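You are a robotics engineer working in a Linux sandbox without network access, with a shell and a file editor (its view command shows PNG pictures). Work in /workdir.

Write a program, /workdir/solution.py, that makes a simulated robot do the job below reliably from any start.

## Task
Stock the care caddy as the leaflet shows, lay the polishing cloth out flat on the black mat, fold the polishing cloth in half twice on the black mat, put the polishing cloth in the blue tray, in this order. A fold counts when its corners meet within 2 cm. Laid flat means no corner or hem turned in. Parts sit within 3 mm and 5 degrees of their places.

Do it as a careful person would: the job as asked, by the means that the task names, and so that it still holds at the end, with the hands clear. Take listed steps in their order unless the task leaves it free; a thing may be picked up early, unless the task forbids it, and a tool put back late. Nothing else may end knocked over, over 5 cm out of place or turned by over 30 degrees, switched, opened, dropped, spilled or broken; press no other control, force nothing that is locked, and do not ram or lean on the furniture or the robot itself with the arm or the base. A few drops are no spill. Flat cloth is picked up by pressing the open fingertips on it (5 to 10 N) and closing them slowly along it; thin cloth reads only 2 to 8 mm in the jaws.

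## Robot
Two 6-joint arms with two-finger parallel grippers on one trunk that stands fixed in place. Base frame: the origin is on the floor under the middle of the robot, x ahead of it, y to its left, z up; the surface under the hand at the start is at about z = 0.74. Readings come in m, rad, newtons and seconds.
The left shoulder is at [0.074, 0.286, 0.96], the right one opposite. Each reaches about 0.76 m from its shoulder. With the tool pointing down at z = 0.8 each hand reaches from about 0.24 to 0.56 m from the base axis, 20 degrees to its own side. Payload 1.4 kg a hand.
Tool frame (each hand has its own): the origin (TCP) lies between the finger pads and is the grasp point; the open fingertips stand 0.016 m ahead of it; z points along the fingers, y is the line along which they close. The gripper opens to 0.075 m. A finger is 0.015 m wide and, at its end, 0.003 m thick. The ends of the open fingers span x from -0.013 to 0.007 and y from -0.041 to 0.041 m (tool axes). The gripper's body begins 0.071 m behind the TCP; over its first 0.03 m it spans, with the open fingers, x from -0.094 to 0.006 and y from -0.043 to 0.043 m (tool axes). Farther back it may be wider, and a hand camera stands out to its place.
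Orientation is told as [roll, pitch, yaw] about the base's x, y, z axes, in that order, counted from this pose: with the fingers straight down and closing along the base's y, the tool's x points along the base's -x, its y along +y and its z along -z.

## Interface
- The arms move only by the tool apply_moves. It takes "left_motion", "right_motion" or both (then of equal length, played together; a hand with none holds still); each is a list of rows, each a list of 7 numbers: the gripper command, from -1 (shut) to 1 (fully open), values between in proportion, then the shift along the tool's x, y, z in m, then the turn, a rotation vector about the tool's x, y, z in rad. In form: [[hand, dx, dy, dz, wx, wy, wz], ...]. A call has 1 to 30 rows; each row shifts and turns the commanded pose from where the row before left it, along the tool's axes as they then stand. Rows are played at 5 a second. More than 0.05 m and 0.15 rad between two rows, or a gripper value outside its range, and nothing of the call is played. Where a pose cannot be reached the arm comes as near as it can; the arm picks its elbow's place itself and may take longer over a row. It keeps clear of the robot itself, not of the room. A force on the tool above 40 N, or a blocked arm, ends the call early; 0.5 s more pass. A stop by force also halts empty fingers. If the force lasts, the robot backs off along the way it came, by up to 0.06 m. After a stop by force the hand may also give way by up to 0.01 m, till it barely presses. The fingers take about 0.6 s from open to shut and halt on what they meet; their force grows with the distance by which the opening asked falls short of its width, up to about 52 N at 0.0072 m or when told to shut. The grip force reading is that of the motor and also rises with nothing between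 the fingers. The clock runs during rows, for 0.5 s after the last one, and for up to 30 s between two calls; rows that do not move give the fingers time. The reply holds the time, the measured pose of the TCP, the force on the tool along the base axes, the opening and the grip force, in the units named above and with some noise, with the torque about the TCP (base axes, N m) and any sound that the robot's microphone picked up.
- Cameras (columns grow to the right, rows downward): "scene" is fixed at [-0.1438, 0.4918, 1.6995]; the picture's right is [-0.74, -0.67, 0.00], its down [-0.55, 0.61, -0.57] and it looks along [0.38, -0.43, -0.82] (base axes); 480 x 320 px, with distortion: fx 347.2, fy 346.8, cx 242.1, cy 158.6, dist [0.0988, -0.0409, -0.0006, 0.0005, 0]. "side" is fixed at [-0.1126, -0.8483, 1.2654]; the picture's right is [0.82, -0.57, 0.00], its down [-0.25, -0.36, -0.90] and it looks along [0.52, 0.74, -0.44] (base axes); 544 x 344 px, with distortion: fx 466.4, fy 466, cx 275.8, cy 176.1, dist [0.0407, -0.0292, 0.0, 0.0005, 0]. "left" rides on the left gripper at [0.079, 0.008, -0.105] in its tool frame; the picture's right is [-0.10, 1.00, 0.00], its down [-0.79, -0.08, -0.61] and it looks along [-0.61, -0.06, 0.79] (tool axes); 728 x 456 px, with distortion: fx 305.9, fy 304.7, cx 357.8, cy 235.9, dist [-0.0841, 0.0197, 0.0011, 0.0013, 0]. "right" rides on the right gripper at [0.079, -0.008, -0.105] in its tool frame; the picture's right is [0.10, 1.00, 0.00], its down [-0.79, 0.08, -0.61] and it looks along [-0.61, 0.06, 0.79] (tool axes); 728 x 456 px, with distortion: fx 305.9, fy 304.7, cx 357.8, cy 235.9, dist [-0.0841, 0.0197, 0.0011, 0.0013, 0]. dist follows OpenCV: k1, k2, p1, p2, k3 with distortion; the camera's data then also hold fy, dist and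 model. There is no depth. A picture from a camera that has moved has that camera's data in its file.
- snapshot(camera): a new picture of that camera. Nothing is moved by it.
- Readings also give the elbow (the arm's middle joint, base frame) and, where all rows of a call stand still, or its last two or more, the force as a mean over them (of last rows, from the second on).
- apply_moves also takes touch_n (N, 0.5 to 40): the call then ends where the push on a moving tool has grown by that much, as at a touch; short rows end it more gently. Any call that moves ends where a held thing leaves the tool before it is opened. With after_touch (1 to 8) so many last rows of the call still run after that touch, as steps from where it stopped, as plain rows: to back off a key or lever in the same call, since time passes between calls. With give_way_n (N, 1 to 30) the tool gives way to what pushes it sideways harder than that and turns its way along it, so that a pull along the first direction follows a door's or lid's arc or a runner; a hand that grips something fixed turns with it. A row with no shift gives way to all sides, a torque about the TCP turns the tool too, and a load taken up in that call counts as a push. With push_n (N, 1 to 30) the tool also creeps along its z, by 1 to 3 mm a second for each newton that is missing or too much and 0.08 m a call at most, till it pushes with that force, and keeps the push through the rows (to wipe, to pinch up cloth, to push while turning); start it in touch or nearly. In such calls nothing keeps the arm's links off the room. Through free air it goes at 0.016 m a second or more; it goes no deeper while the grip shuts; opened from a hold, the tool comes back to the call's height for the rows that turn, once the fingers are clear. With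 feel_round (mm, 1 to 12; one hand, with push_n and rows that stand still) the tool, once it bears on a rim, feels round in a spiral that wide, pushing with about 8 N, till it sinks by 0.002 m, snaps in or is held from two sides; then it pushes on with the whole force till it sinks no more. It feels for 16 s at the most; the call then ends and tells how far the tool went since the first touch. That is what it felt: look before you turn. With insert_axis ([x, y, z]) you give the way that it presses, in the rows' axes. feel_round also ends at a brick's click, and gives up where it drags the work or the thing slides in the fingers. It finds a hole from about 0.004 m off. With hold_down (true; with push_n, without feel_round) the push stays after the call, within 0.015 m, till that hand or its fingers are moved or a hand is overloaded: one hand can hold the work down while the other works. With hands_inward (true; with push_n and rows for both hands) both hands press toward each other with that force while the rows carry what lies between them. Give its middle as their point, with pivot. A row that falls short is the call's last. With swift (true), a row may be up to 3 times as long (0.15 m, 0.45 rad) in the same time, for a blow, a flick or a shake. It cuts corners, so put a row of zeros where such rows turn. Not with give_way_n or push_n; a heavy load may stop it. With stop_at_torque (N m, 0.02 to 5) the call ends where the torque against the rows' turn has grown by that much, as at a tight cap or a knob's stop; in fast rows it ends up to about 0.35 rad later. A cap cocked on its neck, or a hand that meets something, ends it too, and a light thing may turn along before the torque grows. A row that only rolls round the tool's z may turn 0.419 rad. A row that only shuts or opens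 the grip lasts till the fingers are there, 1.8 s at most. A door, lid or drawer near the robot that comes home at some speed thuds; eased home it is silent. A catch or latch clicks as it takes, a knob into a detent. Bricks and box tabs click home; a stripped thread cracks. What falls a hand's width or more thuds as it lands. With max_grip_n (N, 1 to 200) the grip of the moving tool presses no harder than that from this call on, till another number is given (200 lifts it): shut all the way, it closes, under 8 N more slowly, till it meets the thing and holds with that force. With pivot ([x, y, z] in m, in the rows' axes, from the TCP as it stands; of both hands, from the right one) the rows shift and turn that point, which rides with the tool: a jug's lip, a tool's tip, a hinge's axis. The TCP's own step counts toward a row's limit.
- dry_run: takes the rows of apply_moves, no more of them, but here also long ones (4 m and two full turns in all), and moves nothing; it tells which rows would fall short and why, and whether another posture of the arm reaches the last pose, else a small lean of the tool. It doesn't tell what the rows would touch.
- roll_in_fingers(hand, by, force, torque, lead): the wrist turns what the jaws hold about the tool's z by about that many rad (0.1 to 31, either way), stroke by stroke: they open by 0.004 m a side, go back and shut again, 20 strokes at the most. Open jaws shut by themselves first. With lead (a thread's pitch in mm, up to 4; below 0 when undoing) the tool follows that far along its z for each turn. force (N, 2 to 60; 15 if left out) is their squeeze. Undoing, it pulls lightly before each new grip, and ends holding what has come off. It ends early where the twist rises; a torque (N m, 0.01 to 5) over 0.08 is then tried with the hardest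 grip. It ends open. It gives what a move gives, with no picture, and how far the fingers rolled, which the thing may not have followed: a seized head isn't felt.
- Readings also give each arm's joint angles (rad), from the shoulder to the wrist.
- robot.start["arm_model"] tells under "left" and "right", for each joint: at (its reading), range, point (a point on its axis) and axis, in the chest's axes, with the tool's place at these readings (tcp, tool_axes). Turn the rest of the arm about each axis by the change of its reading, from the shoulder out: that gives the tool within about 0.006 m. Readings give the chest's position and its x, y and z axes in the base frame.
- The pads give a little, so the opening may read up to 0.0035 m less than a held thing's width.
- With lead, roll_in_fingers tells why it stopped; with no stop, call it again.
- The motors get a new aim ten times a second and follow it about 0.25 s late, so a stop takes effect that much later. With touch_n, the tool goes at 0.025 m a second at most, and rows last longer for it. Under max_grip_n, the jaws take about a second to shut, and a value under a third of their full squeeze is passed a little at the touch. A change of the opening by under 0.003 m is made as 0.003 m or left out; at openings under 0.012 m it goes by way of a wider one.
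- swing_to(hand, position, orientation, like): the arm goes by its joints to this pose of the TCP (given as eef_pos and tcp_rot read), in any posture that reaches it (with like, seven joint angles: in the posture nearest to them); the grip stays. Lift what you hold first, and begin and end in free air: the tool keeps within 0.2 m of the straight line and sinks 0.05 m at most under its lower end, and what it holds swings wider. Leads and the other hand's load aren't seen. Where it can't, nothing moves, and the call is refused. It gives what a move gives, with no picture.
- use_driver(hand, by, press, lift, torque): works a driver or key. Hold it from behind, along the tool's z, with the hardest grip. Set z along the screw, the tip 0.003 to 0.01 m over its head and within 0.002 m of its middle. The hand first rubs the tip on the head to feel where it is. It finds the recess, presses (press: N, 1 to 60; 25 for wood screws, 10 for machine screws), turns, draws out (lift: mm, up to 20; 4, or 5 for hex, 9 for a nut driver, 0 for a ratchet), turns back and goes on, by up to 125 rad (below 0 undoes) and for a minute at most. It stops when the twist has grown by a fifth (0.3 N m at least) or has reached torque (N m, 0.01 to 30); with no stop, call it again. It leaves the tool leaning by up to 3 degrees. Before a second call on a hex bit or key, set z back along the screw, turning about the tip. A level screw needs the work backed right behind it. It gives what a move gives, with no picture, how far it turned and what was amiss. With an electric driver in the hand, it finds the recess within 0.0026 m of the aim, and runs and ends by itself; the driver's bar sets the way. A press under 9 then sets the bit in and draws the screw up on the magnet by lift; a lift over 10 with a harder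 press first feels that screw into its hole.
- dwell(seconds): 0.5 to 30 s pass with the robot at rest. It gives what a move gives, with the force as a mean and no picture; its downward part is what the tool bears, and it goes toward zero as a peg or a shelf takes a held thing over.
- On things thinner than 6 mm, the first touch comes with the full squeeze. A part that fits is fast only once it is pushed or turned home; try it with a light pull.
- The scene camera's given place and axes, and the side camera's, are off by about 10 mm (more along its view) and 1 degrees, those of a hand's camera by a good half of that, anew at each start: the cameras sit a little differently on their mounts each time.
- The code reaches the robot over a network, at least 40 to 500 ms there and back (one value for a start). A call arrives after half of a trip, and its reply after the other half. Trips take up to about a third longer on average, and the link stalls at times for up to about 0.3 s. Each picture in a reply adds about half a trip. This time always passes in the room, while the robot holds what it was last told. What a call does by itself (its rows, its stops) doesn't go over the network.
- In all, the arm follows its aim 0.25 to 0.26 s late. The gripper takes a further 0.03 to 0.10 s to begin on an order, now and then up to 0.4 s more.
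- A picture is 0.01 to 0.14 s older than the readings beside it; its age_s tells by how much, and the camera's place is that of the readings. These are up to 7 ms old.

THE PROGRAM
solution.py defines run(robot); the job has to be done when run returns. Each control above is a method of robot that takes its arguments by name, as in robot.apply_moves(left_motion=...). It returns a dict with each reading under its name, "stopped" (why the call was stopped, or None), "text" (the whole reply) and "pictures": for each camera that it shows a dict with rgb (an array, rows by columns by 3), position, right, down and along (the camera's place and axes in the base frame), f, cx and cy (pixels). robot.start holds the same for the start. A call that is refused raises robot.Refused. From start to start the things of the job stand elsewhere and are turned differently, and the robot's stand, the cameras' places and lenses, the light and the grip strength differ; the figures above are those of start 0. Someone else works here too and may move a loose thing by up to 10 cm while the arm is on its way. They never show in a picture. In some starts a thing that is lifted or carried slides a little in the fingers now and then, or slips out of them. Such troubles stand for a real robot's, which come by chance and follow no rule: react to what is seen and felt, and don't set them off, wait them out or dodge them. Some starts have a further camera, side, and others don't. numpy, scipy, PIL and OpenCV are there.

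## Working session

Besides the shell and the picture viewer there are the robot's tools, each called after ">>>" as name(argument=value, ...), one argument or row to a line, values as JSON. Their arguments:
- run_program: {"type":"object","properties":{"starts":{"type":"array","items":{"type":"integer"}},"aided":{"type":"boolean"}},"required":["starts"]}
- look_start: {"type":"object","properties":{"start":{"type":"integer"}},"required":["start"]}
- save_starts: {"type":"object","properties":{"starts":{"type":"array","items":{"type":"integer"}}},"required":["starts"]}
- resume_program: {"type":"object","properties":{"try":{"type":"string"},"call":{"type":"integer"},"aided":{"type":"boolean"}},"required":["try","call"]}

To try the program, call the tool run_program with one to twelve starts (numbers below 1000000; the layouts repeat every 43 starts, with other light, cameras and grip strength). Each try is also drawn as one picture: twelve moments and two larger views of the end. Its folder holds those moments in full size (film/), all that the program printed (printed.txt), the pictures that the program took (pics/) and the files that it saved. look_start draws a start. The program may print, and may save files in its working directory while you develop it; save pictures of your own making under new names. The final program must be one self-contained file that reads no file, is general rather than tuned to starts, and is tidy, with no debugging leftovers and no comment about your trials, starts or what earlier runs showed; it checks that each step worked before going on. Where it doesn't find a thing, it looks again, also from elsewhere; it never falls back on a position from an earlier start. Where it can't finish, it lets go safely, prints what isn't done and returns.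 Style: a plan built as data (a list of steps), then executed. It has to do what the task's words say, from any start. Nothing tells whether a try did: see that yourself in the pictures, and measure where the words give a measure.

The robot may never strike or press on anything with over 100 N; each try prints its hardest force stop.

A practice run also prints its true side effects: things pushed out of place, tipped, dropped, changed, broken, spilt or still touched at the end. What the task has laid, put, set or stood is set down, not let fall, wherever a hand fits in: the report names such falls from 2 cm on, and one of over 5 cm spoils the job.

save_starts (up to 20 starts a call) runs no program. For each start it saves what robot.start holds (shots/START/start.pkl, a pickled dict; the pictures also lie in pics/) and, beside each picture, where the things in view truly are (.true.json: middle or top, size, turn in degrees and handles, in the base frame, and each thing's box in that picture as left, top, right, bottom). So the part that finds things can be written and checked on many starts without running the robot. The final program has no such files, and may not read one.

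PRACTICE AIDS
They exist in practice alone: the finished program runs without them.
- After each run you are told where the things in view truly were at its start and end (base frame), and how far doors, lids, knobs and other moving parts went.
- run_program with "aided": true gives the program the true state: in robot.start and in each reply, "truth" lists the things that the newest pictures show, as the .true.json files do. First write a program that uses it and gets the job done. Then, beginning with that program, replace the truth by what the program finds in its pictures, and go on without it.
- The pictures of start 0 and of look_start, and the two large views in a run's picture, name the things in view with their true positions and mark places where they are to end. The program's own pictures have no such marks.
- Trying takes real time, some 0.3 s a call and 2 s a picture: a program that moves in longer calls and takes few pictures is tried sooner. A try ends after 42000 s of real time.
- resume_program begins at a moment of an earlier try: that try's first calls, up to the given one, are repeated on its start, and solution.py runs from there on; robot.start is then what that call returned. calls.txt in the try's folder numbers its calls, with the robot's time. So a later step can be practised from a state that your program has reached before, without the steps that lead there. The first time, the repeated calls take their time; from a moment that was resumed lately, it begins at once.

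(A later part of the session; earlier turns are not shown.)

```bash
cd /workdir; cat src/h_cloth_hands.py
```

```text
class Grasp:
    """A place to pinch the cloth, the way into the cloth from there, and the tip that it was measured from."""

    def __init__(self, point, inward, tip=None):
        self.point, self.inward, self.tip = np.array(point, float), inward, tip


class Track:
    """One hand's way with the cloth: its poses from the pinch on, and how far it turns on the way."""

    def __init__(self, side, grasp, cost, poses, turn=0.0):
        self.side, self.grasp, self.cost, self.poses, self.turn = side, grasp, cost, poses, turn
        self.bulk = None

    def inward(self):
        return rot(self.turn * UP) @ self.grasp.inward


class ClothHands:
    """Finding the cloth, and pinching, sliding and releasing it."""

    WIDTH, FORCE, DEPTH = 0.045, 7.0, 0.026
    ROUNDS, LEVEL = 2, 1.0

    def __init__(self, cell):
        self.cell, self.hands = cell, cell.hands
        self.seen = self.quad = None

    @property
    def middle(self):
        return at_height(self.cell.mat.place, MAT_Z)

    def on_ground(self, point):
        return at_height(point, self.cell.ground(point))

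    def footprint(self, views, centre, half, step=0.001):
        things, walls = [[thing for name, thing in self.cell.room.things.items() if name in names] for names in ([*HOLES, "caddy"], ["leaflet"])]
        return Footprint(views, centre, half, self.cell.ground(centre) + 0.003, things, step, walls)

    def close_up(self, side, centre, half=0.1):
        return self.footprint([self.cell.look(side)], centre, half)

    @staticmethod
    def tip_in(cloth, near, outward, within=0.045):
        tip = cloth.outermost(near, outward, within)
        if tip is None:
            raise Hindered("the cloth is not where it was seen")
        return tip

    def view_of_mat(self, side):
        """A picture, set right by the mat's edges where it shows them."""
        view, mat = self.cell.look(side), self.cell.mat
        cloth = ndimage.binary_dilation(view.cached(clothiness) > 0.7, iterations=6)
        seen = sight(view, mat, mat.place, (10, 5, 3), [0.008] * 3 + [0.015] * 3, cloth)
        if seen and seen[2] > 0.6:
            view.pose = view.tool @ nudge(seen[0]) @ view.mount
        return view

    def look_round(self, centre, views):
        """The cloth near this point, from as many more pictures as it takes to see all its edge."""
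        side = "left" if centre[1] > self.middle[1] else "right"
        for back, yaw in [(0.16, -0.35), (0.13, 0.45), (0.05, -1.1), (0.05, 1.1)]:
            views = views + [self.cell.look_at(side, centre, back, 0.22, yaw)]
            cloth = self.footprint(views, centre, 0.26)
            if len(views) > 1 and cloth.free.all():
                break
        return cloth

    def find(self):
        """Looks for the cloth on the mat, and round the mat if it is not there."""
        cell, (x, y, _) = self.cell, self.middle
        with contextlib.suppress(Hindered):
            cell.travel({side: cell.stance(side, [max(x - 0.06, 0.27), y + hand.sign * 0.21, 1.06], -hand.sign * 0.9)
                         for side, hand in self.hands.items()}, dict.fromkeys(SIDES, OPEN_WIDTH), rest=1)
        views = [self.view_of_mat(side) for side in SIDES]
        rough = self.footprint(views, self.middle, 0.56, 0.004)
        places = [rough.middle] * bool(rough.area > 0.006) + list(self.middle + [[0.12, 0.36, 0], [-0.1, 0.36, 0], [0, -0.3, 0], [-0.15, 0, 0]])
        for place in places:
            on_mat = cell.ground(place) == MAT_Z
            self.seen = self.footprint(views, place, 0.28)
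            if not (on_mat and self.seen.area > 0.006 and self.seen.free.all()):
                self.seen = self.look_round(place, views * on_mat)
            if self.seen.area > 0.006:
                self.quad = Quad(self.seen)
                return
        raise Trouble("the polishing cloth was not found")

    def on_mat(self):
        return bool(np.all(np.abs(apply(inverse(level_frame(self.cell.mat.place)), self.seen.outline)[:, :2]) < MAT_HALF))

    def holds(self, side):
        return self.hands[side].grip < -0.9 and 0.0005 < self.hands[side].width < 0.03

    def on_table(self, side, points, yaws, width):
        """For each yaw, the least lean (nan if there is none) at which both fingertips can stand on this point, or on each of several."""
        leans, fitting = np.radians([0, 8, 16, -8, 24, 32, -16, 40]), True
        for point in np.atleast_2d(points):
            poses = with_tips_at(point, tool_axes(np.asarray(yaws, float)[:, None], leans))
            fitting &= (self.cell.room_at(side, poses, width + 0.005) > 0.002) & (self.cell.room_at(side, raised(poses, 0.025), width) > 0.002)
        return np.where(fitting.any(axis=1), leans[fitting.argmax(axis=1)], np.nan)

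    def options(self, side, points, ridge, width=WIDTH):
        """Ways to set the fingers on these points, as (cost, yaw, lean); best with the ridge between them along that heading."""
        radial = self.cell.radial(side, np.atleast_2d(points)[0])
        yaws = radial + wrap(ridge - radial + np.radians(np.arange(0, 360, 15)))
        return sorted((0.5 * abs(wrap(yaw - ridge, math.pi)) + 0.8 * abs(lean) + 0.1 * abs(yaw - radial), yaw, lean)
                      for yaw, lean in zip(yaws, self.on_table(side, points, yaws, width)) if np.isfinite(lean))

    def along(self, side, stations, yaw, lean, turn):
        """Poses through stations (point, share of the turn done); the last stands on the table. None if out of reach."""
        poses = []
        for point, share in stations[:-1]:
            poses.append(self.cell.leaning(side, point, tool_axes(yaw + share * turn, lean * max(0.0, 1 - 2 * share))))
            if poses[-1] is None:
                return None
        end = stations[-1][0]
        last = self.on_table(side, end, [yaw + turn], 0.03)[0]
        if np.isfinite(last):
            return poses + [with_tips_at(end, tool_axes(yaw + turn, last))]
        last = self.cell.leaning(side, end + 0.008 * UP, tool_axes(yaw + turn), width=0.03)
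        return None if last is None else poses + [last]

    def track(self, side, grasp, option, stations, turn=0.0):
        cost, yaw, lean = option
        poses = self.along(side, stations, yaw, lean, turn) if stations else []
        if poses is None:
            return None
        poses = [with_tips_at(grasp.point, tool_axes(yaw, lean))] + poses
        return Track(side, grasp, cost + 0.8 * math.acos(min(1.0, -poses[-1][2, 2])) + 3 * abs(poses[-1][2, 1]), poses, turn)

    def teams(self, tracks, count=3):
        """The cheapest few choices (cost, a track for each hand that has any) in which the arms keep clear of each other."""
        waiting = {side: [Track(side, None, 0.0, [self.cell.home(side)])] for side in SIDES if side not in tracks}
        pairs = itertools.product(*[filter(None, {**tracks, **waiting}[side]) for side in SIDES])
        found = []
        for pair in sorted(pairs, key=lambda pair: pair[0].cost + pair[1].cost):
            for track in pair:
                track.bulk = track.bulk or self.cell.bulk_at(track.side, track.poses, self.WIDTH)
            if between(pair[0].bulk, pair[1].bulk).min() > 0.012:
                found.append((pair[0].cost + pair[1].cost, [track for track in pair if track.grasp]))
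                if len(found) == count:
                    break
        return found

    def pick(self, teams, width=WIDTH):
        """The cheapest of these teams that the robot itself lets through."""
        for _, team in sorted(teams, key=lambda team: team[0])[:8]:
            closer = {track.side: [0, -0.015 * self.hands[track.side].sign * (len(team) - 1), 0] for track in team}
            if self.cell.can({track.side: [shifted(track.poses[0], closer[track.side])] + track.poses for track in team}, width):
                return team
        raise Hindered("the hands cannot get at the cloth there")

    def hover(self, poses, width, height=0.065):
        """Brings the fingers over these poses at that width; a hand with none goes home."""
        cell = self.cell
        goals = {side: cell.above(side, poses[side], height) if side in poses else cell.home(side) for side in SIDES}
        cell.travel(goals, dict.fromkeys(poses, width), rest=1)

    def approach(self, poses):
        """Brings the fingertips exactly over these poses, close above the cloth."""
        self.cell.move({side: [raised(pose, 0.018), raised(pose, 0.009)] for side, pose in poses.items()}, speed=0.12, rest=1)
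        self.cell.rig.trim(list(poses))

    def press(self, poses, force):
        """Sets the fingertips down at these poses, and leans on both alike with about this force."""
        self.approach(poses)
        self.cell.move(poses, speed=0.12, rest=2)
        for _ in range(self.ROUNDS):
            goals = {}
            for side, pose in poses.items():
                hand, now = self.hands[side], self.cell.pose(side)
                over = hand.force[2] - force
                turn = rot(self.LEVEL * (rotvec(pose[:3, :3] @ now[:3, :3].T) @ now[:3, 0]) * now[:3, 0])
                goals[side] = with_tips_at(tips_of(hand.goal) + np.clip(over / (1200 if over > 0 else 450), -0.012, 0.012) * UP, turn @ hand.goal[:3, :3])
            self.cell.rig.go(goals, rest=1)

    def touch(self, poses, force):
        """Lets the shut fingertips creep down at these poses till they bear on the cloth."""
        self.approach(poses)
        self.cell.move({side: raised(pose, 0.002) for side, pose in poses.items()}, speed=0.12)
        self.cell.rig.play({side: [(self.hands[side].goal, -1.0)] * 4 for side in poses}, push_n=force)

    def pinch(self, poses, width=WIDTH, force=FORCE, lift=0.04):
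        """Presses the open fingertips on the cloth, closes them and lifts a little. Returns the hands that hold it."""
        cell, hands = self.cell, {side: self.hands[side] for side in poses}
        self.press(poses, force)
        grips = [grip_for(w) for w in np.linspace(width, 0.006, round(width / 0.009))] + [-1.0]
        for _ in range(2):
            if not cell.rig.play({side: [(hand.goal, grip) for grip in grips if grip <= max(hand.grip, -1.0)] for side, hand in hands.items()}):
                break
        cell.move({side: cell.above(side, pose, lift) for side, pose in poses.items()}, dict.fromkeys(poses, -1.0), speed=0.12, persist=True)
        return [side for side in poses if self.holds(side)]

    def carry(self, ways, speed=0.13):
        """Takes the hands through these poses, and on past any that they cannot quite reach."""
        while self.cell.move(ways, speed=speed, persist=True) and self.cell.rig.legs_left:
            ways = {side: way[-self.cell.rig.legs_left:] for side, way in ways.items()}

    def lower(self, sides):
        """Brings those of these hands that hold the cloth in the air over the mat, and down."""
        cell, ways = self.cell, {}
        for side in sides:
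            point = cell.tips(side)
            if self.holds(side) and point[2] > MAT_Z + 0.03:
                spot = np.clip(point, np.maximum(self.middle - 0.16, [0.3, -1, 0]), self.middle + 0.16)
                ways[side] = [cell.stance(side, at_height(spot, z), heading(cell.pose(side)[:3, 1]) - math.pi / 2) for z in (point[2], MAT_Z + 0.008)]
        if ways:
            self.carry(ways)

    def lift_off(self, sides):
        self.cell.move({side: self.cell.above(side, self.cell.pose(side), 0.06) for side in sides}, persist=True)

    def let_go(self, inwards, width=WIDTH, wipe=0.0):
        """Opens the fingers on the table, the inner one staying where it is; wipes outward by so much, and lifts them."""
        cell, paths = self.cell, {}
        self.lower(inwards)
        for side, inward in inwards.items():
            closing = cell.pose(side)[:3, 1] * [1, 1, 0]
            away = -width / 2 * (closing @ inward) * closing
            paths[side] = [(shifted(self.hands[side].goal, share * away), grip_for(share * width)) for share in (0.25, 0.5, 0.75, 1, 1)]
        if cell.rig.play(paths):
            cell.set_grips(dict.fromkeys(inwards, grip_for(width)), 3)
        if wipe:
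            cell.shift({side: 0.006 * UP - wipe * inward for side, inward in inwards.items()}, speed=0.06)
        self.lift_off(inwards)

    def put_down(self):
        """Lowers whatever the hands hold to the mat, and opens them."""
        holding = [side for side in SIDES if self.holds(side)]
        if holding:
            self.let_go(dict.fromkeys(holding, np.zeros(3)))

    def strokes(self, side, start, end, yaw=None):
        """Tracks on which the shut fingertips slide along the table from start to end, best at this yaw."""
        return [Track(side, Grasp(start, unit(start - end)), cost, [with_tips_at(point, tool_axes(yaw, lean)) for point in (start, end)])
                for cost, yaw, lean in self.options(side, [start, end], self.cell.radial(side, start) if yaw is None else yaw, 0.01)[:9]]

    def slide(self, team, force=4.0):
        """Presses the shut fingertips on the cloth and draws it along their tracks."""
        self.hover({track.side: track.poses[0] for track in team}, 0.0, 0.035)
        self.touch({track.side: track.poses[0] for track in team}, force)
        self.cell.shift({track.side: (track.poses[1] - track.poses[0])[:3, 3] for track in team}, speed=0.06, push_n=force)
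        self.lift_off([track.side for track in team])

    def drag(self, sides, start, by):
        """One of these hands draws the cloth along from a point."""
        start = at_height(start, MAT_Z)
        self.slide(self.pick([team for side in sides for team in self.teams({side: self.strokes(side, start, start + by)})], 0.0))
```

```bash
cd /workdir; cat src/b_motion.py src/f_cell.py
```

```text
class Trouble(Exception):
    """A step that cannot be finished."""


class Hindered(Trouble):
    """A move that the arms could not make."""


class Hand:
    """What one hand was last told, and what it last read."""

    FRICTION = np.array([0.0035, 0.010, 0.011, 0.007, 0.005, 0.006])

    def __init__(self, start, side):
        self.side = side
        self.sign = 1.0 if side == "left" else -1.0
        self.arm = Kinematics(start, side)
        self.read(start)
        self.goal = self.arm.first.copy()
        self.aim = self.arm.first.copy()
        self.lead = np.zeros(6)
        self.grip = 1.0

    def read(self, reply):
        name = self.side
        self.q = np.array(reply[name + "_joint angles"], float)[Kinematics.JOINTS]
        axes = Rotation.from_euler("xyz", reply[name + "_tcp_rot"]).as_matrix() @ FINGERS_DOWN
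        self.pose = frame(axes, reply[name + "_eef_pos"])
        self.width = reply[name + "_gripper_width"]
        self.force = np.array(reply.get(name + "_mean force", reply[name + "_ft_force"]), float)

    def allow_for(self, error):
        """Takes it that the hand stands this far off its goal, so that the next move makes up for it."""
        self.goal, self.aim = shifted(self.goal, error), shifted(self.aim, error)

    def commands(self, path):
        """For each (pose, grip): the pose to command, led by as much as the joints trail, and that lead."""
        q, lead, result = self.arm.solve(self.goal), self.lead, []
        for pose, _ in path:
            new = self.arm.solve(pose)
            lead = np.clip(lead + 12 * (new - q), -self.FRICTION, self.FRICTION)
            q = new
            result.append((self.arm.forward(q + lead) @ inverse(self.arm.forward(q)) @ pose, lead))
        return result


def grip_for(width):
    return float(np.clip(2 * width / OPEN_WIDTH - 1, -1, 1))


def gap(a, b):
    """Distance and angle between two poses."""
    return np.linalg.norm(a[:3, 3] - b[:3, 3]), np.linalg.norm(rotvec(a[:3, :3].T @ b[:3, :3]))


class Rig:
    """Turns poses in the robot's readings into rows, and keeps track of the commanded poses."""

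    def __init__(self, robot):
        self.robot = robot
        self.hands = {side: Hand(robot.start, side) for side in SIDES}
        self.reply = robot.start
        self.rows_played = self.legs_left = 0

    def take(self, reply):
        self.reply = reply
        for hand in self.hands.values():
            hand.read(reply)
        return reply

    def play(self, paths, **options):
        """Plays lists of (pose, grip), one row each. Returns why it stopped early, or None."""
        count = max(len(path) for path in paths.values())
        for first in range(0, count, 30):
            motions, parts = {}, {}
            for side, path in paths.items():
                hand = self.hands[side]
                part = [(hand.arm.nearest(pose), grip) for pose, grip in (path + path[-1:] * count)[first:min(first + 30, count)]]
                parts[side] = [(*row, *command) for row, command in zip(part, hand.commands(part))]
                rows, last = [], hand.aim
                for _, grip, aim, _ in parts[side]:
                    step = inverse(last) @ aim
                    six = np.r_[step[:3, 3], rotvec(step[:3, :3])]
                    six /= max(1.0, np.linalg.norm(six[:3]) / 0.049, np.linalg.norm(six[3:]) / 0.148)
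                    rows.append([float(v) for v in (grip, *six)])
                    last = last @ nudge(six)
                parts[side][-1] = (*parts[side][-1][:2], last, parts[side][-1][3])
                motions[side + "_motion"] = rows
            reply = self.take(self.robot.apply_moves(**motions, **options))
            why = reply["stopped"] or " ".join(reply[key] for key in reply if "out of reach" in key)
            row = re.search(r"row (\d+)", why)
            played = int(row[1]) - 1 if row else min(29, count - first - 1)
            astray = [self.follow(self.hands[side], part[min(played, len(part) - 1)], options) for side, part in parts.items()]
            if why or any(astray):
                self.rows_played = first + played
                return why or "a hand fell short of its path"
        return None

    def follow(self, hand, row, options):
        """Works out where a call that ended in this row left the commanded pose; true if the hand is far off it."""
        hand.goal, hand.grip, hand.aim, hand.lead = row
        distance, angle = gap(hand.goal, hand.pose)
        astray = angle > 0.1 or (distance > 0.03 and "push_n" not in options)
        if astray or self.reply["stopped"] or any(key.startswith(hand.side) and "out of reach" in key for key in self.reply):
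            hand.goal, hand.aim, hand.lead = hand.pose.copy(), hand.pose.copy(), np.zeros(6)
        elif "push_n" in options:
            along = hand.goal[:3, 2]
            off = along * (along @ (hand.pose[:3, 3] - hand.goal[:3, 3]))
            hand.goal, hand.aim = shifted(hand.goal, off), shifted(hand.aim, off + 0.002 * along)
        return astray

    def route(self, goals, grips=None, speed=0.2, by_joints=False):
        """Rows that take the hands together through their lists of poses, and the leg that each row is on."""
        paths, legs = {side: [] for side in goals}, []
        last = {side: self.hands[side].goal for side in goals}
        for leg in range(max(len(goal) for goal in goals.values())):
            ends = {side: goal[min(leg, len(goal) - 1)] for side, goal in goals.items()}
            curves = {side: self.curve(self.hands[side], last[side], end, by_joints) for side, end in ends.items()}
            rows = 1
            for curve in curves.values():
                poses = [curve(s) for s in np.linspace(0, 1, 7)]
                distance, angle = 6 * np.max([gap(a, b) for a, b in zip(poses, poses[1:])], axis=0)
                rows = max(rows, math.ceil(distance / min(0.035, speed / 5) - 1e-6), math.ceil(angle / 0.11))
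            for side, curve in curves.items():
                grip = (grips or {}).get(side, self.hands[side].grip)
                paths[side] += [(curve((i + 1) / rows), grip) for i in range(rows)]
            legs += [leg] * rows
            last = ends
        return paths, legs

    @staticmethod
    def curve(hand, a, b, by_joints):
        """The way from pose a to b: straight where the arm can do that, else by its joints."""
        qa, qb = hand.arm.solve(a), hand.arm.solve(b)
        if by_joints or not hand.arm.allows(hand.arm.solve(blend(a, b, 0.5))):
            return lambda s: hand.arm.forward(qa + s * (qb - qa))
        return lambda s: blend(a, b, s)

    def go(self, goals, grips=None, speed=0.2, rest=0, by_joints=False, persist=False, **options):
        """Moves through the poses; with persist, on to the end even if something slips from a hand."""
        goals = {side: goal if isinstance(goal, list) else [goal] for side, goal in goals.items()}
        paths, legs = self.route(goals, grips, speed, by_joints)
        stopped = self.play({side: path + path[-1:] * rest for side, path in paths.items()}, **options)
        leg = legs[min(self.rows_played, len(legs) - 1)]
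        self.legs_left = legs[-1] - leg if stopped else 0
        if persist and stopped and "left the tool" in stopped:
            return self.go({side: goal[min(leg, len(goal) - 1):] for side, goal in goals.items()},
                           grips, speed, rest, by_joints, persist, **options)
        if not stopped and not options:
            for side in goals:
                hand = self.hands[side]
                if hand.pose[2, 3] > MAT_Z + 0.1:
                    turn = rot(0.2 * rotvec(hand.pose[:3, :3] @ hand.goal[:3, :3].T))
                    hand.aim = frame(turn @ hand.aim[:3, :3], hand.aim[:3, 3] + 0.3 * (hand.pose[:3, 3] - hand.goal[:3, 3]))
        return stopped

    def trim(self, sides, within=0.0015, tries=3):
        """Works the hands onto their goals against the joints' friction."""
        for _ in range(tries):
            paths = {}
            for side in sides:
                hand = self.hands[side]
                error = hand.pose[:3, 3] - hand.goal[:3, 3]
                if np.linalg.norm(error) > within and hand.force[2] < 5:
                    paths[side] = [(hand.goal, hand.grip)]
                    hand.allow_for(error)
            if not paths or self.play(paths):
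                return

    def foresee(self, paths):
        """Whether the robot finds every (pose, grip) of these lists in reach, once it has got to the first."""
        motions, count = {}, max(len(path) for path in paths.values())
        for side, path in paths.items():
            path = (path + path[-1:] * count)[:count]
            steps = [inverse(a) @ b for a, (b, _) in zip([self.hands[side].aim] + [pose for pose, _ in path], path)]
            motions[side + "_motion"] = [[float(v) for v in (grip, *step[:3, 3], *rotvec(step[:3, :3]))]
                                         for step, (_, grip) in zip(steps, path)]
        try:
            text = self.robot.dry_run(**motions)["text"]
        except self.robot.Refused:
            return False
        return all(rows.strip() == "1" for rows in re.findall(r"fall short: row ([\d, ]+)", text))

    def picture(self, camera):
        return self.robot.snapshot(camera=camera)["pictures"][camera]


class Cell:
    """The robot in true coordinates: moves, pictures and the lie of the table."""

    def __init__(self, robot):
        self.rig = Rig(robot)
        self.hands = self.rig.hands
        self.calibration = Calibration(self.rig)
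        self.arms = self.calibration.arms
        self.room = Room()
        self.mat = self.tray = self.caddy = None

    def pose(self, side):
        return self.arms[side].now()

    def tips(self, side):
        return tips_of(self.pose(side))

    def radial(self, side, point):
        return heading(np.asarray(point[:2]) - self.hands[side].arm.base[:2])

    def balls(self, side, poses, width):
        arm = self.hands[side].arm
        return arm_balls(arm, arm.solve(poses), width)

    def bulk(self, side, q, width):
        """The arm's balls both where it truly is and where the robot takes it to be, at one posture or several."""
        model = self.arms[side]
        q = np.atleast_2d(q)
        return arm_balls(model.arm, np.stack([q, q - model.bend(model.loads(q.mean(axis=0)), model.errors)]), width)

    def bulk_at(self, side, poses, width):
        return self.bulk(side, self.hands[side].arm.solve(np.array(poses)), width)

    def room_at(self, side, poses, width, skip=()):
        """How much room the arm has at a pose, or at each of several; -1 where it cannot get there."""
        arm = self.hands[side].arm
        q = arm.solve(poses)
        return np.where(self.arms[side].allows(q), self.room.clearance(arm_balls(arm, q, width), skip), -1.0)

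    def leaning(self, side, point, axes, least=0.0, width=0.0):
        """The pose with the fingertips at this point that leans out from these axes no more than it must."""
        leans = least + np.radians(np.arange(0, 86, 5))
        poses = with_tips_at(point, rot(np.outer(leans, level(self.radial(side, point) - math.pi / 2))) @ axes)
        fitting = np.flatnonzero(self.room_at(side, poses, width) > 0.004)
        return poses[fitting[0]] if len(fitting) else None

    def above(self, side, pose, height):
        """A pose drawn back from this one by that height, leaning out if the arm's reach asks for it."""
        back = -height * unit(pose[:3, 2] - UP)
        found = self.leaning(side, tips_of(pose) + back, pose[:3, :3])
        return self.hands[side].arm.nearest(shifted(pose, back)) if found is None else found

    def stance(self, side, point, yaw=None, least=0.0):
        yaw = self.radial(side, point) if yaw is None else yaw
        pose = self.leaning(side, np.array(point, float), tool_axes(yaw), least)
        if pose is None:
            raise Hindered(f"the {side} hand cannot reach {np.round(point, 2)}")
        return pose

    def home(self, side):
        middle = 0.0 if self.mat is None else self.mat.place[1]
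        return self.stance(side, [0.27, middle + self.hands[side].sign * 0.42, 0.98])

    def move(self, goals, grips=None, **options):
        """Moves the hands to true poses, or through lists of them. Returns why it stopped early, or None."""
        readings = {side: [self.arms[side].reading_for(pose) for pose in (goal if isinstance(goal, list) else [goal])]
                    for side, goal in goals.items()}
        return self.rig.go(readings, grips, **options)

    def can(self, ways, width):
        """Whether the robot itself would let the hands through these poses; a hand with none goes home."""
        paths = {}
        for side in SIDES:
            way = ways.get(side, [self.home(side)])
            point = tips_of(way[0])
            way = [self.stance(side, [max(point[0], 0.28), point[1], max(point[2], 0.88)])] + way
            paths[side] = [(self.arms[side].reading_for(pose), grip_for(width)) for pose in way]
        return self.rig.foresee(paths)

    def shift(self, shifts, grips=None, **options):
        return self.rig.go({side: shifted(self.hands[side].goal, by) for side, by in shifts.items()}, grips, **options)

    def bend(self, side, changes, **options):
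        """Turns joints by each of these changes in turn, leaving the others where friction holds them."""
        hand = self.hands[side]
        return self.rig.go({side: list(hand.arm.forward(hand.arm.solve(hand.goal) + np.array(changes)))}, **options)

    def ground(self, point):
        return MAT_Z if np.all(np.abs(apply(inverse(level_frame(self.mat.place)), point)[:2]) < MAT_HALF) else TABLE_Z

    def set_grips(self, grips, rows=1):
        paths = {}
        for side, grip in grips.items():
            hand = self.hands[side]
            paths[side] = [(hand.goal, g) for g in np.linspace(hand.grip, grip, rows + 1)[1:]]
        return self.rig.play(paths)

    def sweep(self, side, poses):
        """The arm's postures all along its way, by its joints, through these poses."""
        q = self.hands[side].arm.solve(np.array(poses))
        return np.vstack([np.linspace(a, b, 12) for a, b in zip(q, q[1:])])

    def way(self, side, start, goal, width):
        """The shortest of a few ways between two poses that keeps clear of the room."""
        ways = [[goal]]
        for height in (0.86, 0.92, 0.98):
            up, over = [self.leaning(side, at_height(tips_of(pose), max(height, tips_of(pose)[2])), pose[:3, :3], width=width)
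                        for pose in (start, goal)]
            ways += [[pose for pose in via if pose is not None] + [goal] for via in ([up], [over], [up, over])]
        ways.append(ways[-1][:1] + [self.home(side)] + ways[-1][1:])
        rooms = []
        for way in ways:
            room = self.room.clearance(arm_balls(self.hands[side].arm, self.sweep(side, [start] + way), width))
            if room.min() > min(0.02, room[0], room[-1]) - 0.002:
                return way
            rooms.append(room.min())
        return ways[int(np.argmax(rooms))]

    def schedule(self, goals, widths):
        """Stages, each a way for one hand or both, that take the hands to their goals clear of each other."""
        orders = [[goals]] + [[{side: goals[side]} for side in order] for order in (list(goals), list(goals)[::-1])]
        for side in SIDES:
            orders.append([{side: self.home(side)}] + [{s: goals[s]} for s in (other_side(side), side) if s in goals])
        tried = []
        for order in orders:
            now, stages, room = {side: self.pose(side) for side in SIDES}, [], []
            for stage in order:
                ways = {side: self.way(side, now[side], goal, widths[side]) for side, goal in stage.items()}
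                legs = max(len(way) for way in ways.values())
                ends = {**now, **stage}
                sweeps = [self.sweep(side, ([now[side]] + ways.get(side, []) + [ends[side]] * legs)[:legs + 1]) for side in SIDES]
                room += list(between(*[self.bulk(side, q, widths[side]) for side, q in zip(SIDES, sweeps)]).min(axis=0))
                now = ends
                stages.append(ways)
            if min(room) > min(0.015, room[0], room[-1]) - 0.002:
                return stages
            tried.append((min(room), stages))
        return max(tried, key=lambda t: t[0])[1]

    def travel(self, goals, widths=None, speed=0.25, rest=0):
        """Takes the hands through free air to these poses, with their fingers at these widths."""
        grips = {side: grip_for(width) for side, width in (widths or {}).items()}
        for _ in range(3):
            spans = {side: max(hand.width, (widths or {}).get(side, 0.0)) for side, hand in self.hands.items()}
            for stage in self.schedule(goals, spans):
                if self.move(stage, grips, speed=speed, rest=rest, by_joints=True, persist=True):
                    self.shift({side: [0, hand.sign * 0.03, 0.02] for side, hand in self.hands.items()})
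                    break
            if all(np.dot(gap(self.pose(side), goal), (1, 0.2)) < 0.03 for side, goal in goals.items()):
                return
        raise Hindered("a hand could not get to where it was sent")

    def withdraw(self):
        self.travel({side: self.home(side) for side in SIDES}, dict.fromkeys(SIDES, OPEN_WIDTH))

    def is_withdrawn(self):
        return all(gap(self.pose(side), self.home(side))[0] < 0.04 for side in SIDES)

    def look(self, side):
        view = self.arms[side].adopt(View(self.rig.picture(side)))
        other = other_side(side)
        view.hide_balls(*self.balls(other, self.pose(other), self.hands[other].width))
        view.hide_ledge(TRUNK_X + 0.006, TRUNK_Z)
        return view

    def look_at(self, side, point, back, height, yaw=0.0):
        """A picture taken with the open hand this far short of a point, at this height over the table."""
        point = at_height(point, TABLE_Z + height) - back * level(yaw)
        with contextlib.suppress(Hindered):
            self.travel({side: self.stance(side, [max(point[0], 0.25), *point[1:]], yaw)}, {side: OPEN_WIDTH}, rest=1)
        return self.look(side)

    def learn(self, views, landmarks, reaches=(12, 6, 3)):
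        """Fits the arms' errors anew, with what these pictures show of the landmarks."""
        for view in views:
            for landmark in landmarks:
                seen = sight(view, landmark, landmark.place, reaches, [0.01] * 3 + [0.02] * 3)
                if seen and seen[2] > 0.5:
                    self.calibration.note(view, landmark, *seen[:2], landmark.place)
        self.calibration.refit()
        for view in views:
            self.arms[view.side].settle(view)

    def find(self, kind, side, views, hidden=False):
        """The tray or the caddy, on this hand's side of the mat; looks from other places if these pictures do not show it."""
        centre = self.mat.place[:2] + [0.0, self.hands[side].sign * 0.34]
        stances = [(0.03, 0.28, 0.0), (0.1, 0.3, 0.5), (0.1, 0.3, -0.5), (-0.08, 0.24, 0.0)]
        while True:
            score, found = max([(0.0, None)] + [locate(view, kind, centre, 0.19, 30, hidden) for view in views], key=lambda f: f[0])
            if score > 0.3:
                self.room.things[kind.name] = (Rim if kind is Tray else Block)(*found.box())
                return found
            if not stances:
                raise Trouble(f"the {kind.name} was not found")
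            views, hidden = [self.look_at(side, centre, *stances.pop(0))], False

    def find_mat(self):
        views = [self.arms[side].adopt(View(self.rig.robot.start["pictures"][side])) for side in SIDES]
        for side in SIDES + (None,):
            score, place = max((match_rectangle(view, Mat, (0.42, 0.0), 0.25) for view in views), key=lambda m: m[0])
            if score > 0.9:
                self.mat = Mat(place)
                return views
            if side is None:
                raise Trouble("the black mat was not found")
            sign = self.hands[side].sign
            views.append(self.look_at(side, [0.4, sign * 0.12], 0.08, 0.3, -sign * 0.5))

    def survey(self):
        """Finds the mat, learns both arms' errors from views of it, and finds what stands round it."""
        views = self.find_mat()
        middle = self.mat.place
        for back, out, z, lean, turn in [(0.10, 0.20, 0.95, 0, -45), (0.12, 0.13, 1.06, 15, -10),
                                         (0.16, 0.14, 0.93, 0, 30), (-0.02, 0.20, 0.95, 0, -55)]:
            goals = {}
            for side, hand in self.hands.items():
                point = [max(middle[0] - back, 0.27), middle[1] + hand.sign * out, z - 0.016]
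                yaw = self.radial(side, point) + hand.sign * math.radians(turn)
                goals[side] = self.stance(side, point, yaw, math.radians(lean))
            self.travel(goals, rest=1)
            views += [self.look(side) for side in SIDES]
        for view in views:
            score, place = match_rectangle(view, Mat, middle, 0.06)
            seen = score > 0.9 and sight(view, self.mat, place, (25, 14, 8, 4, 3), [0.02] * 3 + [0.05] * 3)
            if seen and seen[2] > 0.5:
                self.calibration.note(view, self.mat, *seen[:2], place)
        self.learn(views, [])
        self.calibration.sightings.clear()
        self.learn(views, [self.mat])
        score, foot = match_leaflet(views, self.mat)
        if score < 0.4:
            score, foot = match_leaflet(views + [self.look_at("right", middle, 0.08, 0.3, 0.0)], self.mat)
        if score >= 0.4:
            sheet = frame(rot(foot[2] * UP) @ rot([0, 0.32, 0]), at_height(foot, TABLE_Z))
            self.room.things["leaflet"] = Block(sheet @ frame(np.eye(3), [0.045, 0, 0.14]), (0.05, LEAFLET_WIDTH / 2 + 0.02, 0.15))
        for side, hand in self.hands.items():
            beside = frame(np.eye(3), [0.5, self.mat.place[1] + hand.sign * 0.79, 0.72])
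            self.room.things[side + " bench"] = Block(beside, (0.4, 0.2, 0.1))
        self.tray = self.find(Tray, "left", views)
        self.caddy = self.find(Caddy, "right", views)
```

```bash
cd /workdir; cat dev/hooks.py dev/x_dev.py dev/x_two.py
```

```text
# ---------------- development hooks ----------------
import pickle, time, os, sys, traceback
np.set_printoptions(precision=3, suppress=True, linewidth=200)
_LOG = open('log.txt', 'w')
_STATE = dict(calls=0, truth={}, t0=time.time(), shots=0, t=0)
def say(*a):
    print(f"[{_STATE['calls']} t{_STATE['t']} r{time.time()-_STATE['t0']:.0f}]", *a, file=_LOG, flush=True)
def TR(name='polishing cloth'):
    return _STATE['truth'].get(name)
class Spy:
    def __init__(self, robot):
        self._r = robot; self.start = robot.start; self.Refused = robot.Refused
        _STATE['truth'].update({t['name']: t for t in robot.start.get('truth', [])})
    def __getattr__(self, name):
        f = getattr(self._r, name)
        def call(**kw):
            r = f(**kw); _STATE['calls'] += 1; _STATE['t'] = r.get('t', _STATE['t'])
            _STATE['truth'].update({t['name']: t for t in r.get('truth', [])})
            odd = {k: v for k, v in r.items() if k not in ('text', 'truth', 'pictures', 't', 'taken') and not k.startswith(('left_', 'right_', 'chest')) and 'joints allow' not in k and k != 'stops so far' and v is not None}
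            if odd and name != 'dry_run': say('   note', name, {k: v for k, v in kw.items() if 'motion' not in k}, str(odd)[:330])
            if name == 'dry_run' and 'short' in r['text']: print(_STATE['calls'], 'DRY', {k: v for k, v in odd.items()}, file=_CALLS, flush=True)
            return r
        return call
    def __getstate__(self): return dict(start=self.start)
    def __setstate__(self, d): self.__dict__.update(d); self._r = None
_look = Cell.look
def _spy_look(self, side, *a, **k):
    v = _look(self, side, *a, **k); _STATE['shots'] += 1
    os.makedirs('views', exist_ok=True)
    v.name = f"{_STATE['calls']:03d}_{side}"
    d = {k: x for k, x in v.__dict__.items() if k not in ('images', 'hidden', 'rgb')}
    d['png'] = cv2.imencode('.png', v.rgb)[1]; d['hid'] = np.packbits(v.hidden); d['truth'] = dict(_STATE['truth']); d['tag'] = _STATE.get('tag')
    d['tools'] = {s: self.pose(s) for s in SIDES}; d['widths'] = {s: self.hands[s].width for s in SIDES}; d['mat'] = None if self.mat is None else self.mat.place
    pickle.dump(d, open(f'views/{v.name}.pkl', 'wb'))
    return v
Cell.look = _spy_look
def tag(t): _STATE['tag'] = t
_CALLS = open('calls.log', 'w')
_take = Rig.take
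def _spy_take(self, reply):
    r = _take(self, reply); c = _STATE.get('cell')
    if c: print(_STATE['calls'], _STATE['t'], sys._getframe(2).f_code.co_name, *[f"{s[0]} tips {((c.tips(s) - MAT_Z*UP)*1000).round().astype(int).tolist()} aim {((h.aim - h.pose)[:3, 3]*1000).round().astype(int).tolist()} F {h.force.round(1).tolist()} w {h.width*1000:.1f} tilt {c.pose(s)[2, 1]*1000:.0f} |".replace(', ', ',') for s, h in self.hands.items()], file=_CALLS, flush=True)
    return r
Rig.take = _spy_take
_cell = Cell.__init__
def _spy_cell(self, robot): _cell(self, robot); _STATE['cell'] = self
Cell.__init__ = _spy_cell

I = lambda v: str((np.array(v)*1000).round().astype(int).tolist()).replace(' ', '')
def corners(): return np.array(TR()['own_corners'])
def label(g):
    if not isinstance(g, Grasp) or not TR(): return g if not isinstance(g, Grasp) else '?'
    d = np.linalg.norm((corners() - g.tip)[:, :2], axis=1); return f"{np.argmin(d)}{'' if np.sort(d)[1] > 0.035 else '+'}" if d.min() < 0.022 else '-'
def short_trace(): return ' | '.join(l.strip()[-70:] for l in traceback.format_exc().splitlines() if ('File' in l and 'solution' in l) or 'Error' in l)[-500:]
def state(h, t):
    if h.quad is None: return
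    k = corners(); D = np.linalg.norm(k[:, None]-k[None], axis=2); f, q = h.seen, h.quad; more = ''
    if f.area > 0.06 or t[0] != 'S':
        ids = [int(np.argmin(np.linalg.norm(k-p, axis=1))) for p in q.corners]
        more = f"sides {I(q.sides)} fill {q.fill:.3f} dent {I(q.dent)} yaw {math.degrees(q.yaw):.0f} "
        if t[0] == 'S': more += f"off {I((q.middle-h.best_place())[:2])} miss {I(q.missing)} blunt {I(q.blunt)} true {I([(k[i]-p)@w for i, p, w in zip(ids, q.corners, q.inwards)])} z {I(k[ids, 2]-0.744)}"
        else: more += f"box {I(q.box)} mat {int(h.on_mat())} MEET " + str({f'{i}{j}': int(D[i, j]*1000) for i in range(4) for j in range(i) if D[i, j] < 0.12}).replace(' ', '').replace("'", '')
        if t[0] == 'T': more += f" tray {I(np.abs(h.in_tray_axes(f.outline)).max(0))} mid {I(h.in_tray_axes(f.middle))} top {TR()['top_z']}"
    say('STATE', t, f"open {TR()['lies_open']} area {f.area:.4f}", more); checkpoint(h.cell, h)
def checkpoint(c, h=None):
    os.makedirs('ck', exist_ok=True)
    st = {k: v for k, v in c.rig.robot.start.items() if k != 'pictures'}
    if not os.path.exists('ck/start.pkl'): pickle.dump(dict(st, pictures={s: c.rig.robot.start['pictures'][s] for s in SIDES}), open('ck/start.pkl', 'wb'))
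    more = dict(things={n: (type(t).__name__, t.__dict__) for n, t in c.room.things.items()}, tray=c.tray.place, caddy=c.caddy.place)
    k = _STATE['stocking']; more['loose'] = [p.name for p in k.loose]; more['poses'] = {p.name: v for p, v in k.poses.items()}
    pickle.dump(dict(hands={s: {k: v for k, v in h.__dict__.items() if k != 'arm'} for s, h in c.hands.items()}, errors={s: a.errors for s, a in c.arms.items()},
                     sightings=pickle.dumps([]), mat=c.mat.place, truth=dict(_STATE['truth']), calls=_STATE['calls'], **more), open(f"ck/{_STATE['calls']}.pkl", 'wb'))
def parts_by_truth(c):
    for p in PARTS:
        if TR(p.name): c.room.things[p.name] = p.post(standing(at_height(TR(p.name)['centre'], TR(p.name)['foot_top_z'][0])))
_KINDS = {'lay the': 'S', 'find the polishing': 'S', 'fold the polishing cloth in half again': 'G', 'fold the': 'F', 'put the': 'T'}
def kind(step): return next((v for k, v in _KINDS.items() if step.name.startswith(k)), None)
def begin(step):
    _STATE['n'] = _STATE.get('n', -1) + (kind(step) is not None); _STATE['label'] = f"{kind(step)}{_STATE['n']}" if kind(step) else ''
    tag(('over ' if step.name.startswith('find the pol') else 'do ') + _STATE['label'] if kind(step) else 'survey' if step.name.startswith('find') else 'stock')
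def tag(t): _STATE['tag'] = 'over ' + _STATE['label'] if t == 'over' else t
def after(step):
    if kind(step) and TR(): state(_STATE['cloth'], _STATE['label'])
    elif not kind(step) and _STATE['cell'].caddy is not None: checkpoint(_STATE['cell'])
_WORDS = next((l.split()[1:] for l in open('/workdir/dev/resume.txt') if l.strip() and l.split()[0] == os.path.basename(os.getcwd())[:3]), [])
def first_step(plan):
    c, h, k = _STATE['cell'], plan[6].actions[0][1].__self__, plan[1].put_down.__self__; _STATE.update(cloth=h, stocking=k)
    if _WORDS == ['cloth']:
        tag('survey'); c.survey(); parts_by_truth(c); return 6
    if not _WORDS: return 0
    d = pickle.load(open(f'/workdir/runs/{_WORDS[0]}/ck/{_WORDS[1]}.pkl', 'rb'))
    for s in SIDES: 'probe' in _WORDS[2] or c.hands[s].__dict__.update(d['hands'][s]); c.arms[s].errors = d['errors'][s]
    c.mat, c.tray, c.caddy = Mat(d['mat']), Tray(d['tray']), Caddy(d['caddy']); _STATE['truth'] = d['truth']; _STATE['calls'] = d['calls']
    for n, (cls, x) in d['things'].items(): t = globals()[cls].__new__(globals()[cls]); t.__dict__.update(x); c.room.things[n] = t
    if 'loose' in d: k.loose = [p for p in PARTS if p.name in d['loose']]; k.poses = {p: d['poses'][p.name] for p in PARTS if p.name in d['poses']}
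    def look(t='S'): _STATE['label'] = t + 'r'; tag('over'); h.find_in_tray() if t == 'T' else h.find(); state(h, t + 'r'); tag('do')
    def upto(n): del plan[n:]
    for n in ' '.join(_WORDS[2:]).split(';'):
        try: result = eval(n, dict(globals(), c=c, h=h, k=k, look=look, plan=plan, upto=upto))
        except Exception: say('ERROR', short_trace()); result = None
    return result if type(result) is int else len(plan)
def probe(h, places):
    c = h.cell; x, y, _ = h.middle
    c.travel({side: c.stance(side, [max(x - 0.06, 0.27), y + hand.sign * 0.21, 1.06], -hand.sign * 0.9) for side, hand in h.hands.items()}, dict.fromkeys(SIDES, OPEN_WIDTH), rest=1)
    class Done(Exception): pass
    def stop(poses, *a): raise Done(str({s: (round(math.degrees(heading(p[:3, 1]))) - 90, round(math.degrees(math.acos(-p[2, 2])))) for s, p in poses.items()}))
    h.hover = stop
    for dx, dy, yaw in places:
        q = h.quad = Quad.__new__(Quad); q.yaw = math.radians(yaw); q.middle = h.best_place() + [dx, dy, 0.003]
        q.corners = q.middle + 0.2 * level(q.yaw + np.radians([-135, -45, 45, 135]))
        try: h.fold_once()
        except Done as e: say('ok', dx, dy, yaw, e)
        except Hindered as e: say('no', dx, dy, yaw)
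class Enough(Exception): pass
def tent(h):
    if not TR(): return
    k0 = _STATE.get('k0', corners()); ids = [int(np.argmin(np.linalg.norm(k0-p, axis=1))) for p in h.quad.corners]; ahead = level(h.quad.yaw); t = _STATE['tag']; tag('tent'); out = []
    for s in SIDES:
        f = h.close_up(s, h.quad.middle, 0.24); e = h.HEMS[s]; k = corners(); tips = h.cell.tips(s); ee = [ids[i] for i in e]
        o = f.outline - tips; near = np.abs(o @ np.cross(UP, ahead) + 0.035*h.hands[s].sign) < 0.015; x = o[near] @ ahead
        seen = -(np.median(x[x > 0.06]) + np.median(x[x < -0.06])) / 2
        out.append(f"{s[0]} w {h.hands[s].width*1000:.1f} seen a {seen*1000:.1f} span {np.ptp(x)*1000:.0f} true shift {((k[ee]-k0[ee]).mean(0) @ ahead)*1000:.1f} tips off {((tips - _STATE['hem'][s]) @ ahead)*1000:.1f}")
    say('   TENT', *out); tag(t)
    if _STATE.get('enough'): raise Enough
_hem_middle = Folding.hem_middle
def _spy_hem(h, s):
    m = _hem_middle(h, s); _STATE.setdefault('hem', {})[s] = m
    if TR(): _STATE['k0'] = corners()
    return m + _STATE.get('e', {}).get(s, 0) * level(h.quad.yaw)
Folding.hem_middle = _spy_hem
def f1(h, W, el=0, er=0, enough=True, **k):
    h.HEM_WIDTH = W / 1000; _STATE.update(e=dict(left=el/1000, right=er/1000), enough=enough); h.__dict__.update(k)
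    with contextlib.suppress(Enough): h.fold_once()
_run = run
def run(robot):
    robot = Spy(robot)
    if len(_WORDS) > 1: robot.start = pickle.load(open(f'/workdir/runs/{_WORDS[0]}/ck/start.pkl', 'rb'))
    try: _run(robot)
    except Exception: say('CRASH', short_trace())
    say('END')
def stage(h, side, name, origin=None):
    t = _STATE['tag']; tag('st ' + name); v = h.cell.look(side); tag(t)
    k = corners(); o = h.cell.tips(side) if origin is None else origin
    k = k[_STATE['order']]
    say('   ST', name, f"w {h.hands[side].width*1000:.1f}", 'R', I(k[0]-o), I(k[1]-o), 'L', I(k[2]-o), I(k[3]-o), 'd', I(np.linalg.norm(k-o, axis=1)))
    return v
def f2(h, s1=12, W1=75, up1=20, open1=40, s2=70, W2=50, F2=3.0, e=0, stop=False, lay=None, pre=True, hang=True):
    cell, quad = h.cell, h.quad
    k = corners(); _STATE['order'] = np.lexsort((-k[:, 2], k[:, 1] > quad.middle[1]))
    if lay: h.SECOND_LAYING = lay
    depth = quad.size[0] - s1/1000
    track = h.second_fold(SIDES, at_height(quad.middle, MAT_Z), level(quad.yaw), 0.05)
    side = track.side; say('   side', side, 'lean', round(math.degrees(math.acos(-track.poses[0][2, 2]))))
    lookout = shifted(track.poses[0], -0.045 * level(quad.yaw))
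    h.hover({side: lookout}, OPEN_WIDTH, 0.12)
    point, ahead = h.across_strip(side, depth)
    point = point + e/1000*np.cross(UP, ahead)
    if pre:
        lean = h.on_table(side, point, [heading(ahead)], OPEN_WIDTH)[0]
        pose = with_tips_at(point, tool_axes(heading(ahead), lean))
        cell.move({side: cell.above(side, pose, 0.04)}, {side: grip_for(W1/1000)}, rest=1)
        h.pinch({side: pose}, W1/1000); stage(h, side, 'pre')
        cell.move({side: raised(pose, up1/1000)}, persist=True)
        cell.set_grips({side: grip_for(open1/1000)}, 3)
        cell.move({side: [cell.above(side, pose, 0.1), cell.above(side, lookout, 0.12)]}, {side: grip_for(W2/1000)}, rest=1)
        stage(h, side, 'ridge', point)
        point, ahead = h.across_strip(side, s2/1000)
    track = h.second_fold([side], point, ahead, W2/1000)
    cell.move({side: cell.above(side, track.poses[0], 0.06)}, {side: grip_for(W2/1000)})
    h.pinch({side: track.poses[0]}, W2/1000, F2, 0.03); stage(h, side, 'tent')
    if stop: return
    h.carry({side: track.poses[1:5]}); stage(h, side, 'hang')
    h.carry({side: track.poses[5:]}); stage(h, side, 'laid')
    h.let_go({side: track.inward()}, wipe=0.025); stage(h, side, 'end', corners().mean(0))
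def f3(h, s1=35, W1=60, F1=6.0, up1=4, W2=40, s2=70, F2=2.0, stop=False, lay=None, high=8):
    cell, quad = h.cell, h.quad
    k = corners(); _STATE['order'] = np.lexsort((-k[:, 2], k[:, 1] > quad.middle[1]))
    if lay: h.SECOND_LAYING = lay
    track = h.second_fold(SIDES, at_height(quad.middle, MAT_Z), level(quad.yaw), 0.05)
    side = track.side
    lookout = shifted(track.poses[0], -0.045 * level(quad.yaw))
    h.hover({side: lookout}, OPEN_WIDTH, 0.12)
    point, ahead = h.across_strip(side, s2/1000)
    track = h.second_fold([side], point, ahead, W2/1000)
    first = point + (quad.size[0] - s2/1000 - s1/1000) * ahead
    lean = h.on_table(side, first, [heading(ahead)], OPEN_WIDTH)[0]
    pose = with_tips_at(first, tool_axes(heading(ahead), lean))
    cell.move({side: cell.above(side, pose, 0.04)}, {side: grip_for(W1/1000)}, rest=1)
    h.pinch({side: pose}, W1/1000, F1, up1/1000); stage(h, side, 'pre')
    cell.set_grips({side: grip_for(W2/1000)}, 3)
    cell.move({side: [raised(pose, 0.018), raised(track.poses[0], 0.018)]}, speed=0.08); stage(h, side, 'ridge')
    h.pinch({side: track.poses[0]}, W2/1000, F2, 0.03); stage(h, side, 'tent')
    if stop: return
    h.carry({side: track.poses[1:5]}); stage(h, side, 'hang')
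    h.carry({side: track.poses[5:]}); stage(h, side, 'laid')
    h.let_go({side: track.inward()}, wipe=0.025); stage(h, side, 'end', corners().mean(0))
def f4(h, s1=18, W1=50, F1=6.0, up1=25, drag=60, down=15, W2=50, s2=66, F2=2.0, stop=False, lay=None):
    cell, quad = h.cell, h.quad
    k = corners(); _STATE['order'] = np.lexsort((-k[:, 2], k[:, 1] > quad.middle[1]))
    if lay: h.SECOND_LAYING = lay
    track = h.second_fold(SIDES, at_height(quad.middle, MAT_Z), level(quad.yaw), 0.05)
    side = track.side
    lookout = shifted(track.poses[0], -0.045 * level(quad.yaw))
    h.hover({side: lookout}, OPEN_WIDTH, 0.12)
    first, ahead = h.across_strip(side, quad.size[0] - s1/1000)
    lean = h.on_table(side, first, [heading(ahead)], OPEN_WIDTH)[0]
    pose = with_tips_at(first, tool_axes(heading(ahead), lean))
    cell.move({side: cell.above(side, pose, 0.04)}, {side: grip_for(W1/1000)}, rest=1)
    h.pinch({side: pose}, W1/1000, F1, up1/1000); stage(h, side, 'pre')
    end = cell.leaning(side, first + drag/1000*ahead + up1/1000*UP, pose[:3, :3])
    cell.move({side: end}, speed=0.08, persist=True); stage(h, side, 'drag')
    cell.move({side: raised(end, (down-up1)/1000)}, persist=True)
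    cell.set_grips({side: grip_for(0.04)}, 3)
    cell.move({side: [cell.above(side, end, 0.06), cell.above(side, shifted(lookout, drag/1000*ahead), 0.12)]}, {side: grip_for(W2/1000)}, rest=1)
    quad.middle = quad.middle + drag/1000*ahead
    stage(h, side, 'ridge', first + drag/1000*ahead)
    point, ahead = h.across_strip(side, s2/1000)
    track = h.second_fold([side], point, ahead, W2/1000)
    cell.move({side: cell.above(side, track.poses[0], 0.06)}, {side: grip_for(W2/1000)})
    h.pinch({side: track.poses[0]}, W2/1000, F2, 0.03); stage(h, side, 'tent')
    if stop: return
    h.carry({side: track.poses[1:5]}); stage(h, side, 'hang')
    h.carry({side: track.poses[5:]})
    h.let_go({side: track.inward()}, wipe=0.025); stage(h, side, 'end', corners().mean(0))
GLIDE = [(0.28, 0.155), (0.265, 0.13), (0.19, 0.108), (0.135, 0.085), (0.09, 0.05), (0.06, 0.025), (0.008, 0.016), (0, 0.008)]
def f5(h, s1=22, W1=55, F1=6.0, up1=20, drag=50, W2=32, stops=(80,), rise=4, e=0, stop=False, lay=GLIDE):
    cell, quad = h.cell, h.quad
    k = corners(); _STATE['order'] = np.lexsort((-k[:, 2], k[:, 1] > quad.middle[1]))
    h.SECOND_LAYING = lay
    track = h.second_fold(SIDES, at_height(quad.middle, MAT_Z), level(quad.yaw), 0.05)
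    side = track.side
    lookout = shifted(track.poses[0], -0.045 * level(quad.yaw))
    h.hover({side: lookout}, OPEN_WIDTH, 0.12)
    first, ahead = h.across_strip(side, quad.size[0] - s1/1000)
    first = first + e/1000*np.cross(UP, ahead)
    lean = h.on_table(side, [first, first + drag/1000*ahead], [heading(ahead)], OPEN_WIDTH)[0]
    pose = with_tips_at(first, tool_axes(heading(ahead), lean))
    cell.move({side: cell.above(side, pose, 0.04)}, {side: grip_for(W1/1000)}, rest=1)
    h.press({side: pose}, F1); floor = cell.tips(side)[2] - MAT_Z; say('   floor', I(floor), 'lean', lean)
    press, h.press = h.press, lambda *a: None
    h.pinch({side: pose}, W1/1000, F1, up1/1000); del h.press
    end = shifted(pose, drag/1000*ahead)
    cell.move({side: raised(end, up1/1000)}, speed=0.08, persist=True); stage(h, side, 'drag')
    for s in stops:
        cell.move({side: raised(end, floor + 0.008)}, speed=0.08, persist=True)
        cell.set_grips({side: grip_for(W2/1000)}, 3)
        end = shifted(pose, (drag + s1 - s)/1000*ahead)
        cell.move({side: [raised(end, floor + 0.008), raised(end, floor + rise/1000)]}, speed=0.08, rest=1); cell.rig.trim([side]); stage(h, side, 'walk'); say('   z', I(cell.tips(side)[2] - MAT_Z - floor), h.hands[side].force)
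        cell.set_grips({side: -1.0}, 5); say('   w', I(h.hands[side].width))
    track = h.second_fold([side], tips_of(end), ahead, W2/1000)
    cell.move({side: cell.above(side, end, 0.03)}, speed=0.12, persist=True); stage(h, side, 'tent')
    if stop: return
    h.carry({side: track.poses[1:5]}); stage(h, side, 'hang')
    h.carry({side: track.poses[5:]})
    h.let_go({side: track.inward()}, wipe=0.025); stage(h, side, 'end', corners().mean(0))
KITE = [(0.32, 0.21), (0.305, 0.18), (0.235, 0.15), (0.17, 0.11), (0.11, 0.06), (0.07, 0.028), (0.01, 0.018), (0, 0.008)]
def f6(h, s1=18, W1=50, F1=6.0, drag=40, e=0, lay=KITE, way=1, wipe=0.025):
    cell, quad = h.cell, h.quad
    k = corners(); _STATE['order'] = np.lexsort((-k[:, 2], k[:, 1] > quad.middle[1]))
    track = h.second_fold(SIDES, at_height(quad.middle, MAT_Z), level(quad.yaw), 0.05)
    side = track.side
    lookout = shifted(track.poses[0], -0.045 * level(quad.yaw))
    h.hover({side: lookout}, OPEN_WIDTH, 0.12)
    first, ahead = h.across_strip(side, quad.size[0] - s1/1000)
    first = first + e/1000*np.cross(UP, ahead)
    option = (0, heading(ahead), h.on_table(side, first, [heading(ahead)], OPEN_WIDTH)[0])
    end = np.array([min(h.middle[0], 0.43), h.middle[1] + way*0.125, MAT_Z])
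    stations = [(first + d/1000*ahead + z*UP, 0.0) for d, z in ((drag, 0.03), (drag, 0.08), (drag/2, 0.14), (-20, 0.21))] + [(end + [0, -way*b, z], 1.0) for b, z in lay]
    track = h.track(side, Grasp(first, -way*np.cross(UP, ahead)), option, stations, -heading(ahead))
    cell.move({side: cell.above(side, track.poses[0], 0.04)}, {side: grip_for(W1/1000)}, rest=1)
    h.pinch({side: track.poses[0]}, W1/1000, F1, 0.02)
    h.carry({side: track.poses[1:2]}); stage(h, side, 'drag')
    h.carry({side: track.poses[2:6]}); stage(h, side, 'hang')
    h.carry({side: track.poses[6:8]}); stage(h, side, 'glide')
    h.carry({side: track.poses[8:]}); stage(h, side, 'laid')
    h.let_go({side: track.inward()}, wipe=wipe); stage(h, side, 'end', corners().mean(0))
```

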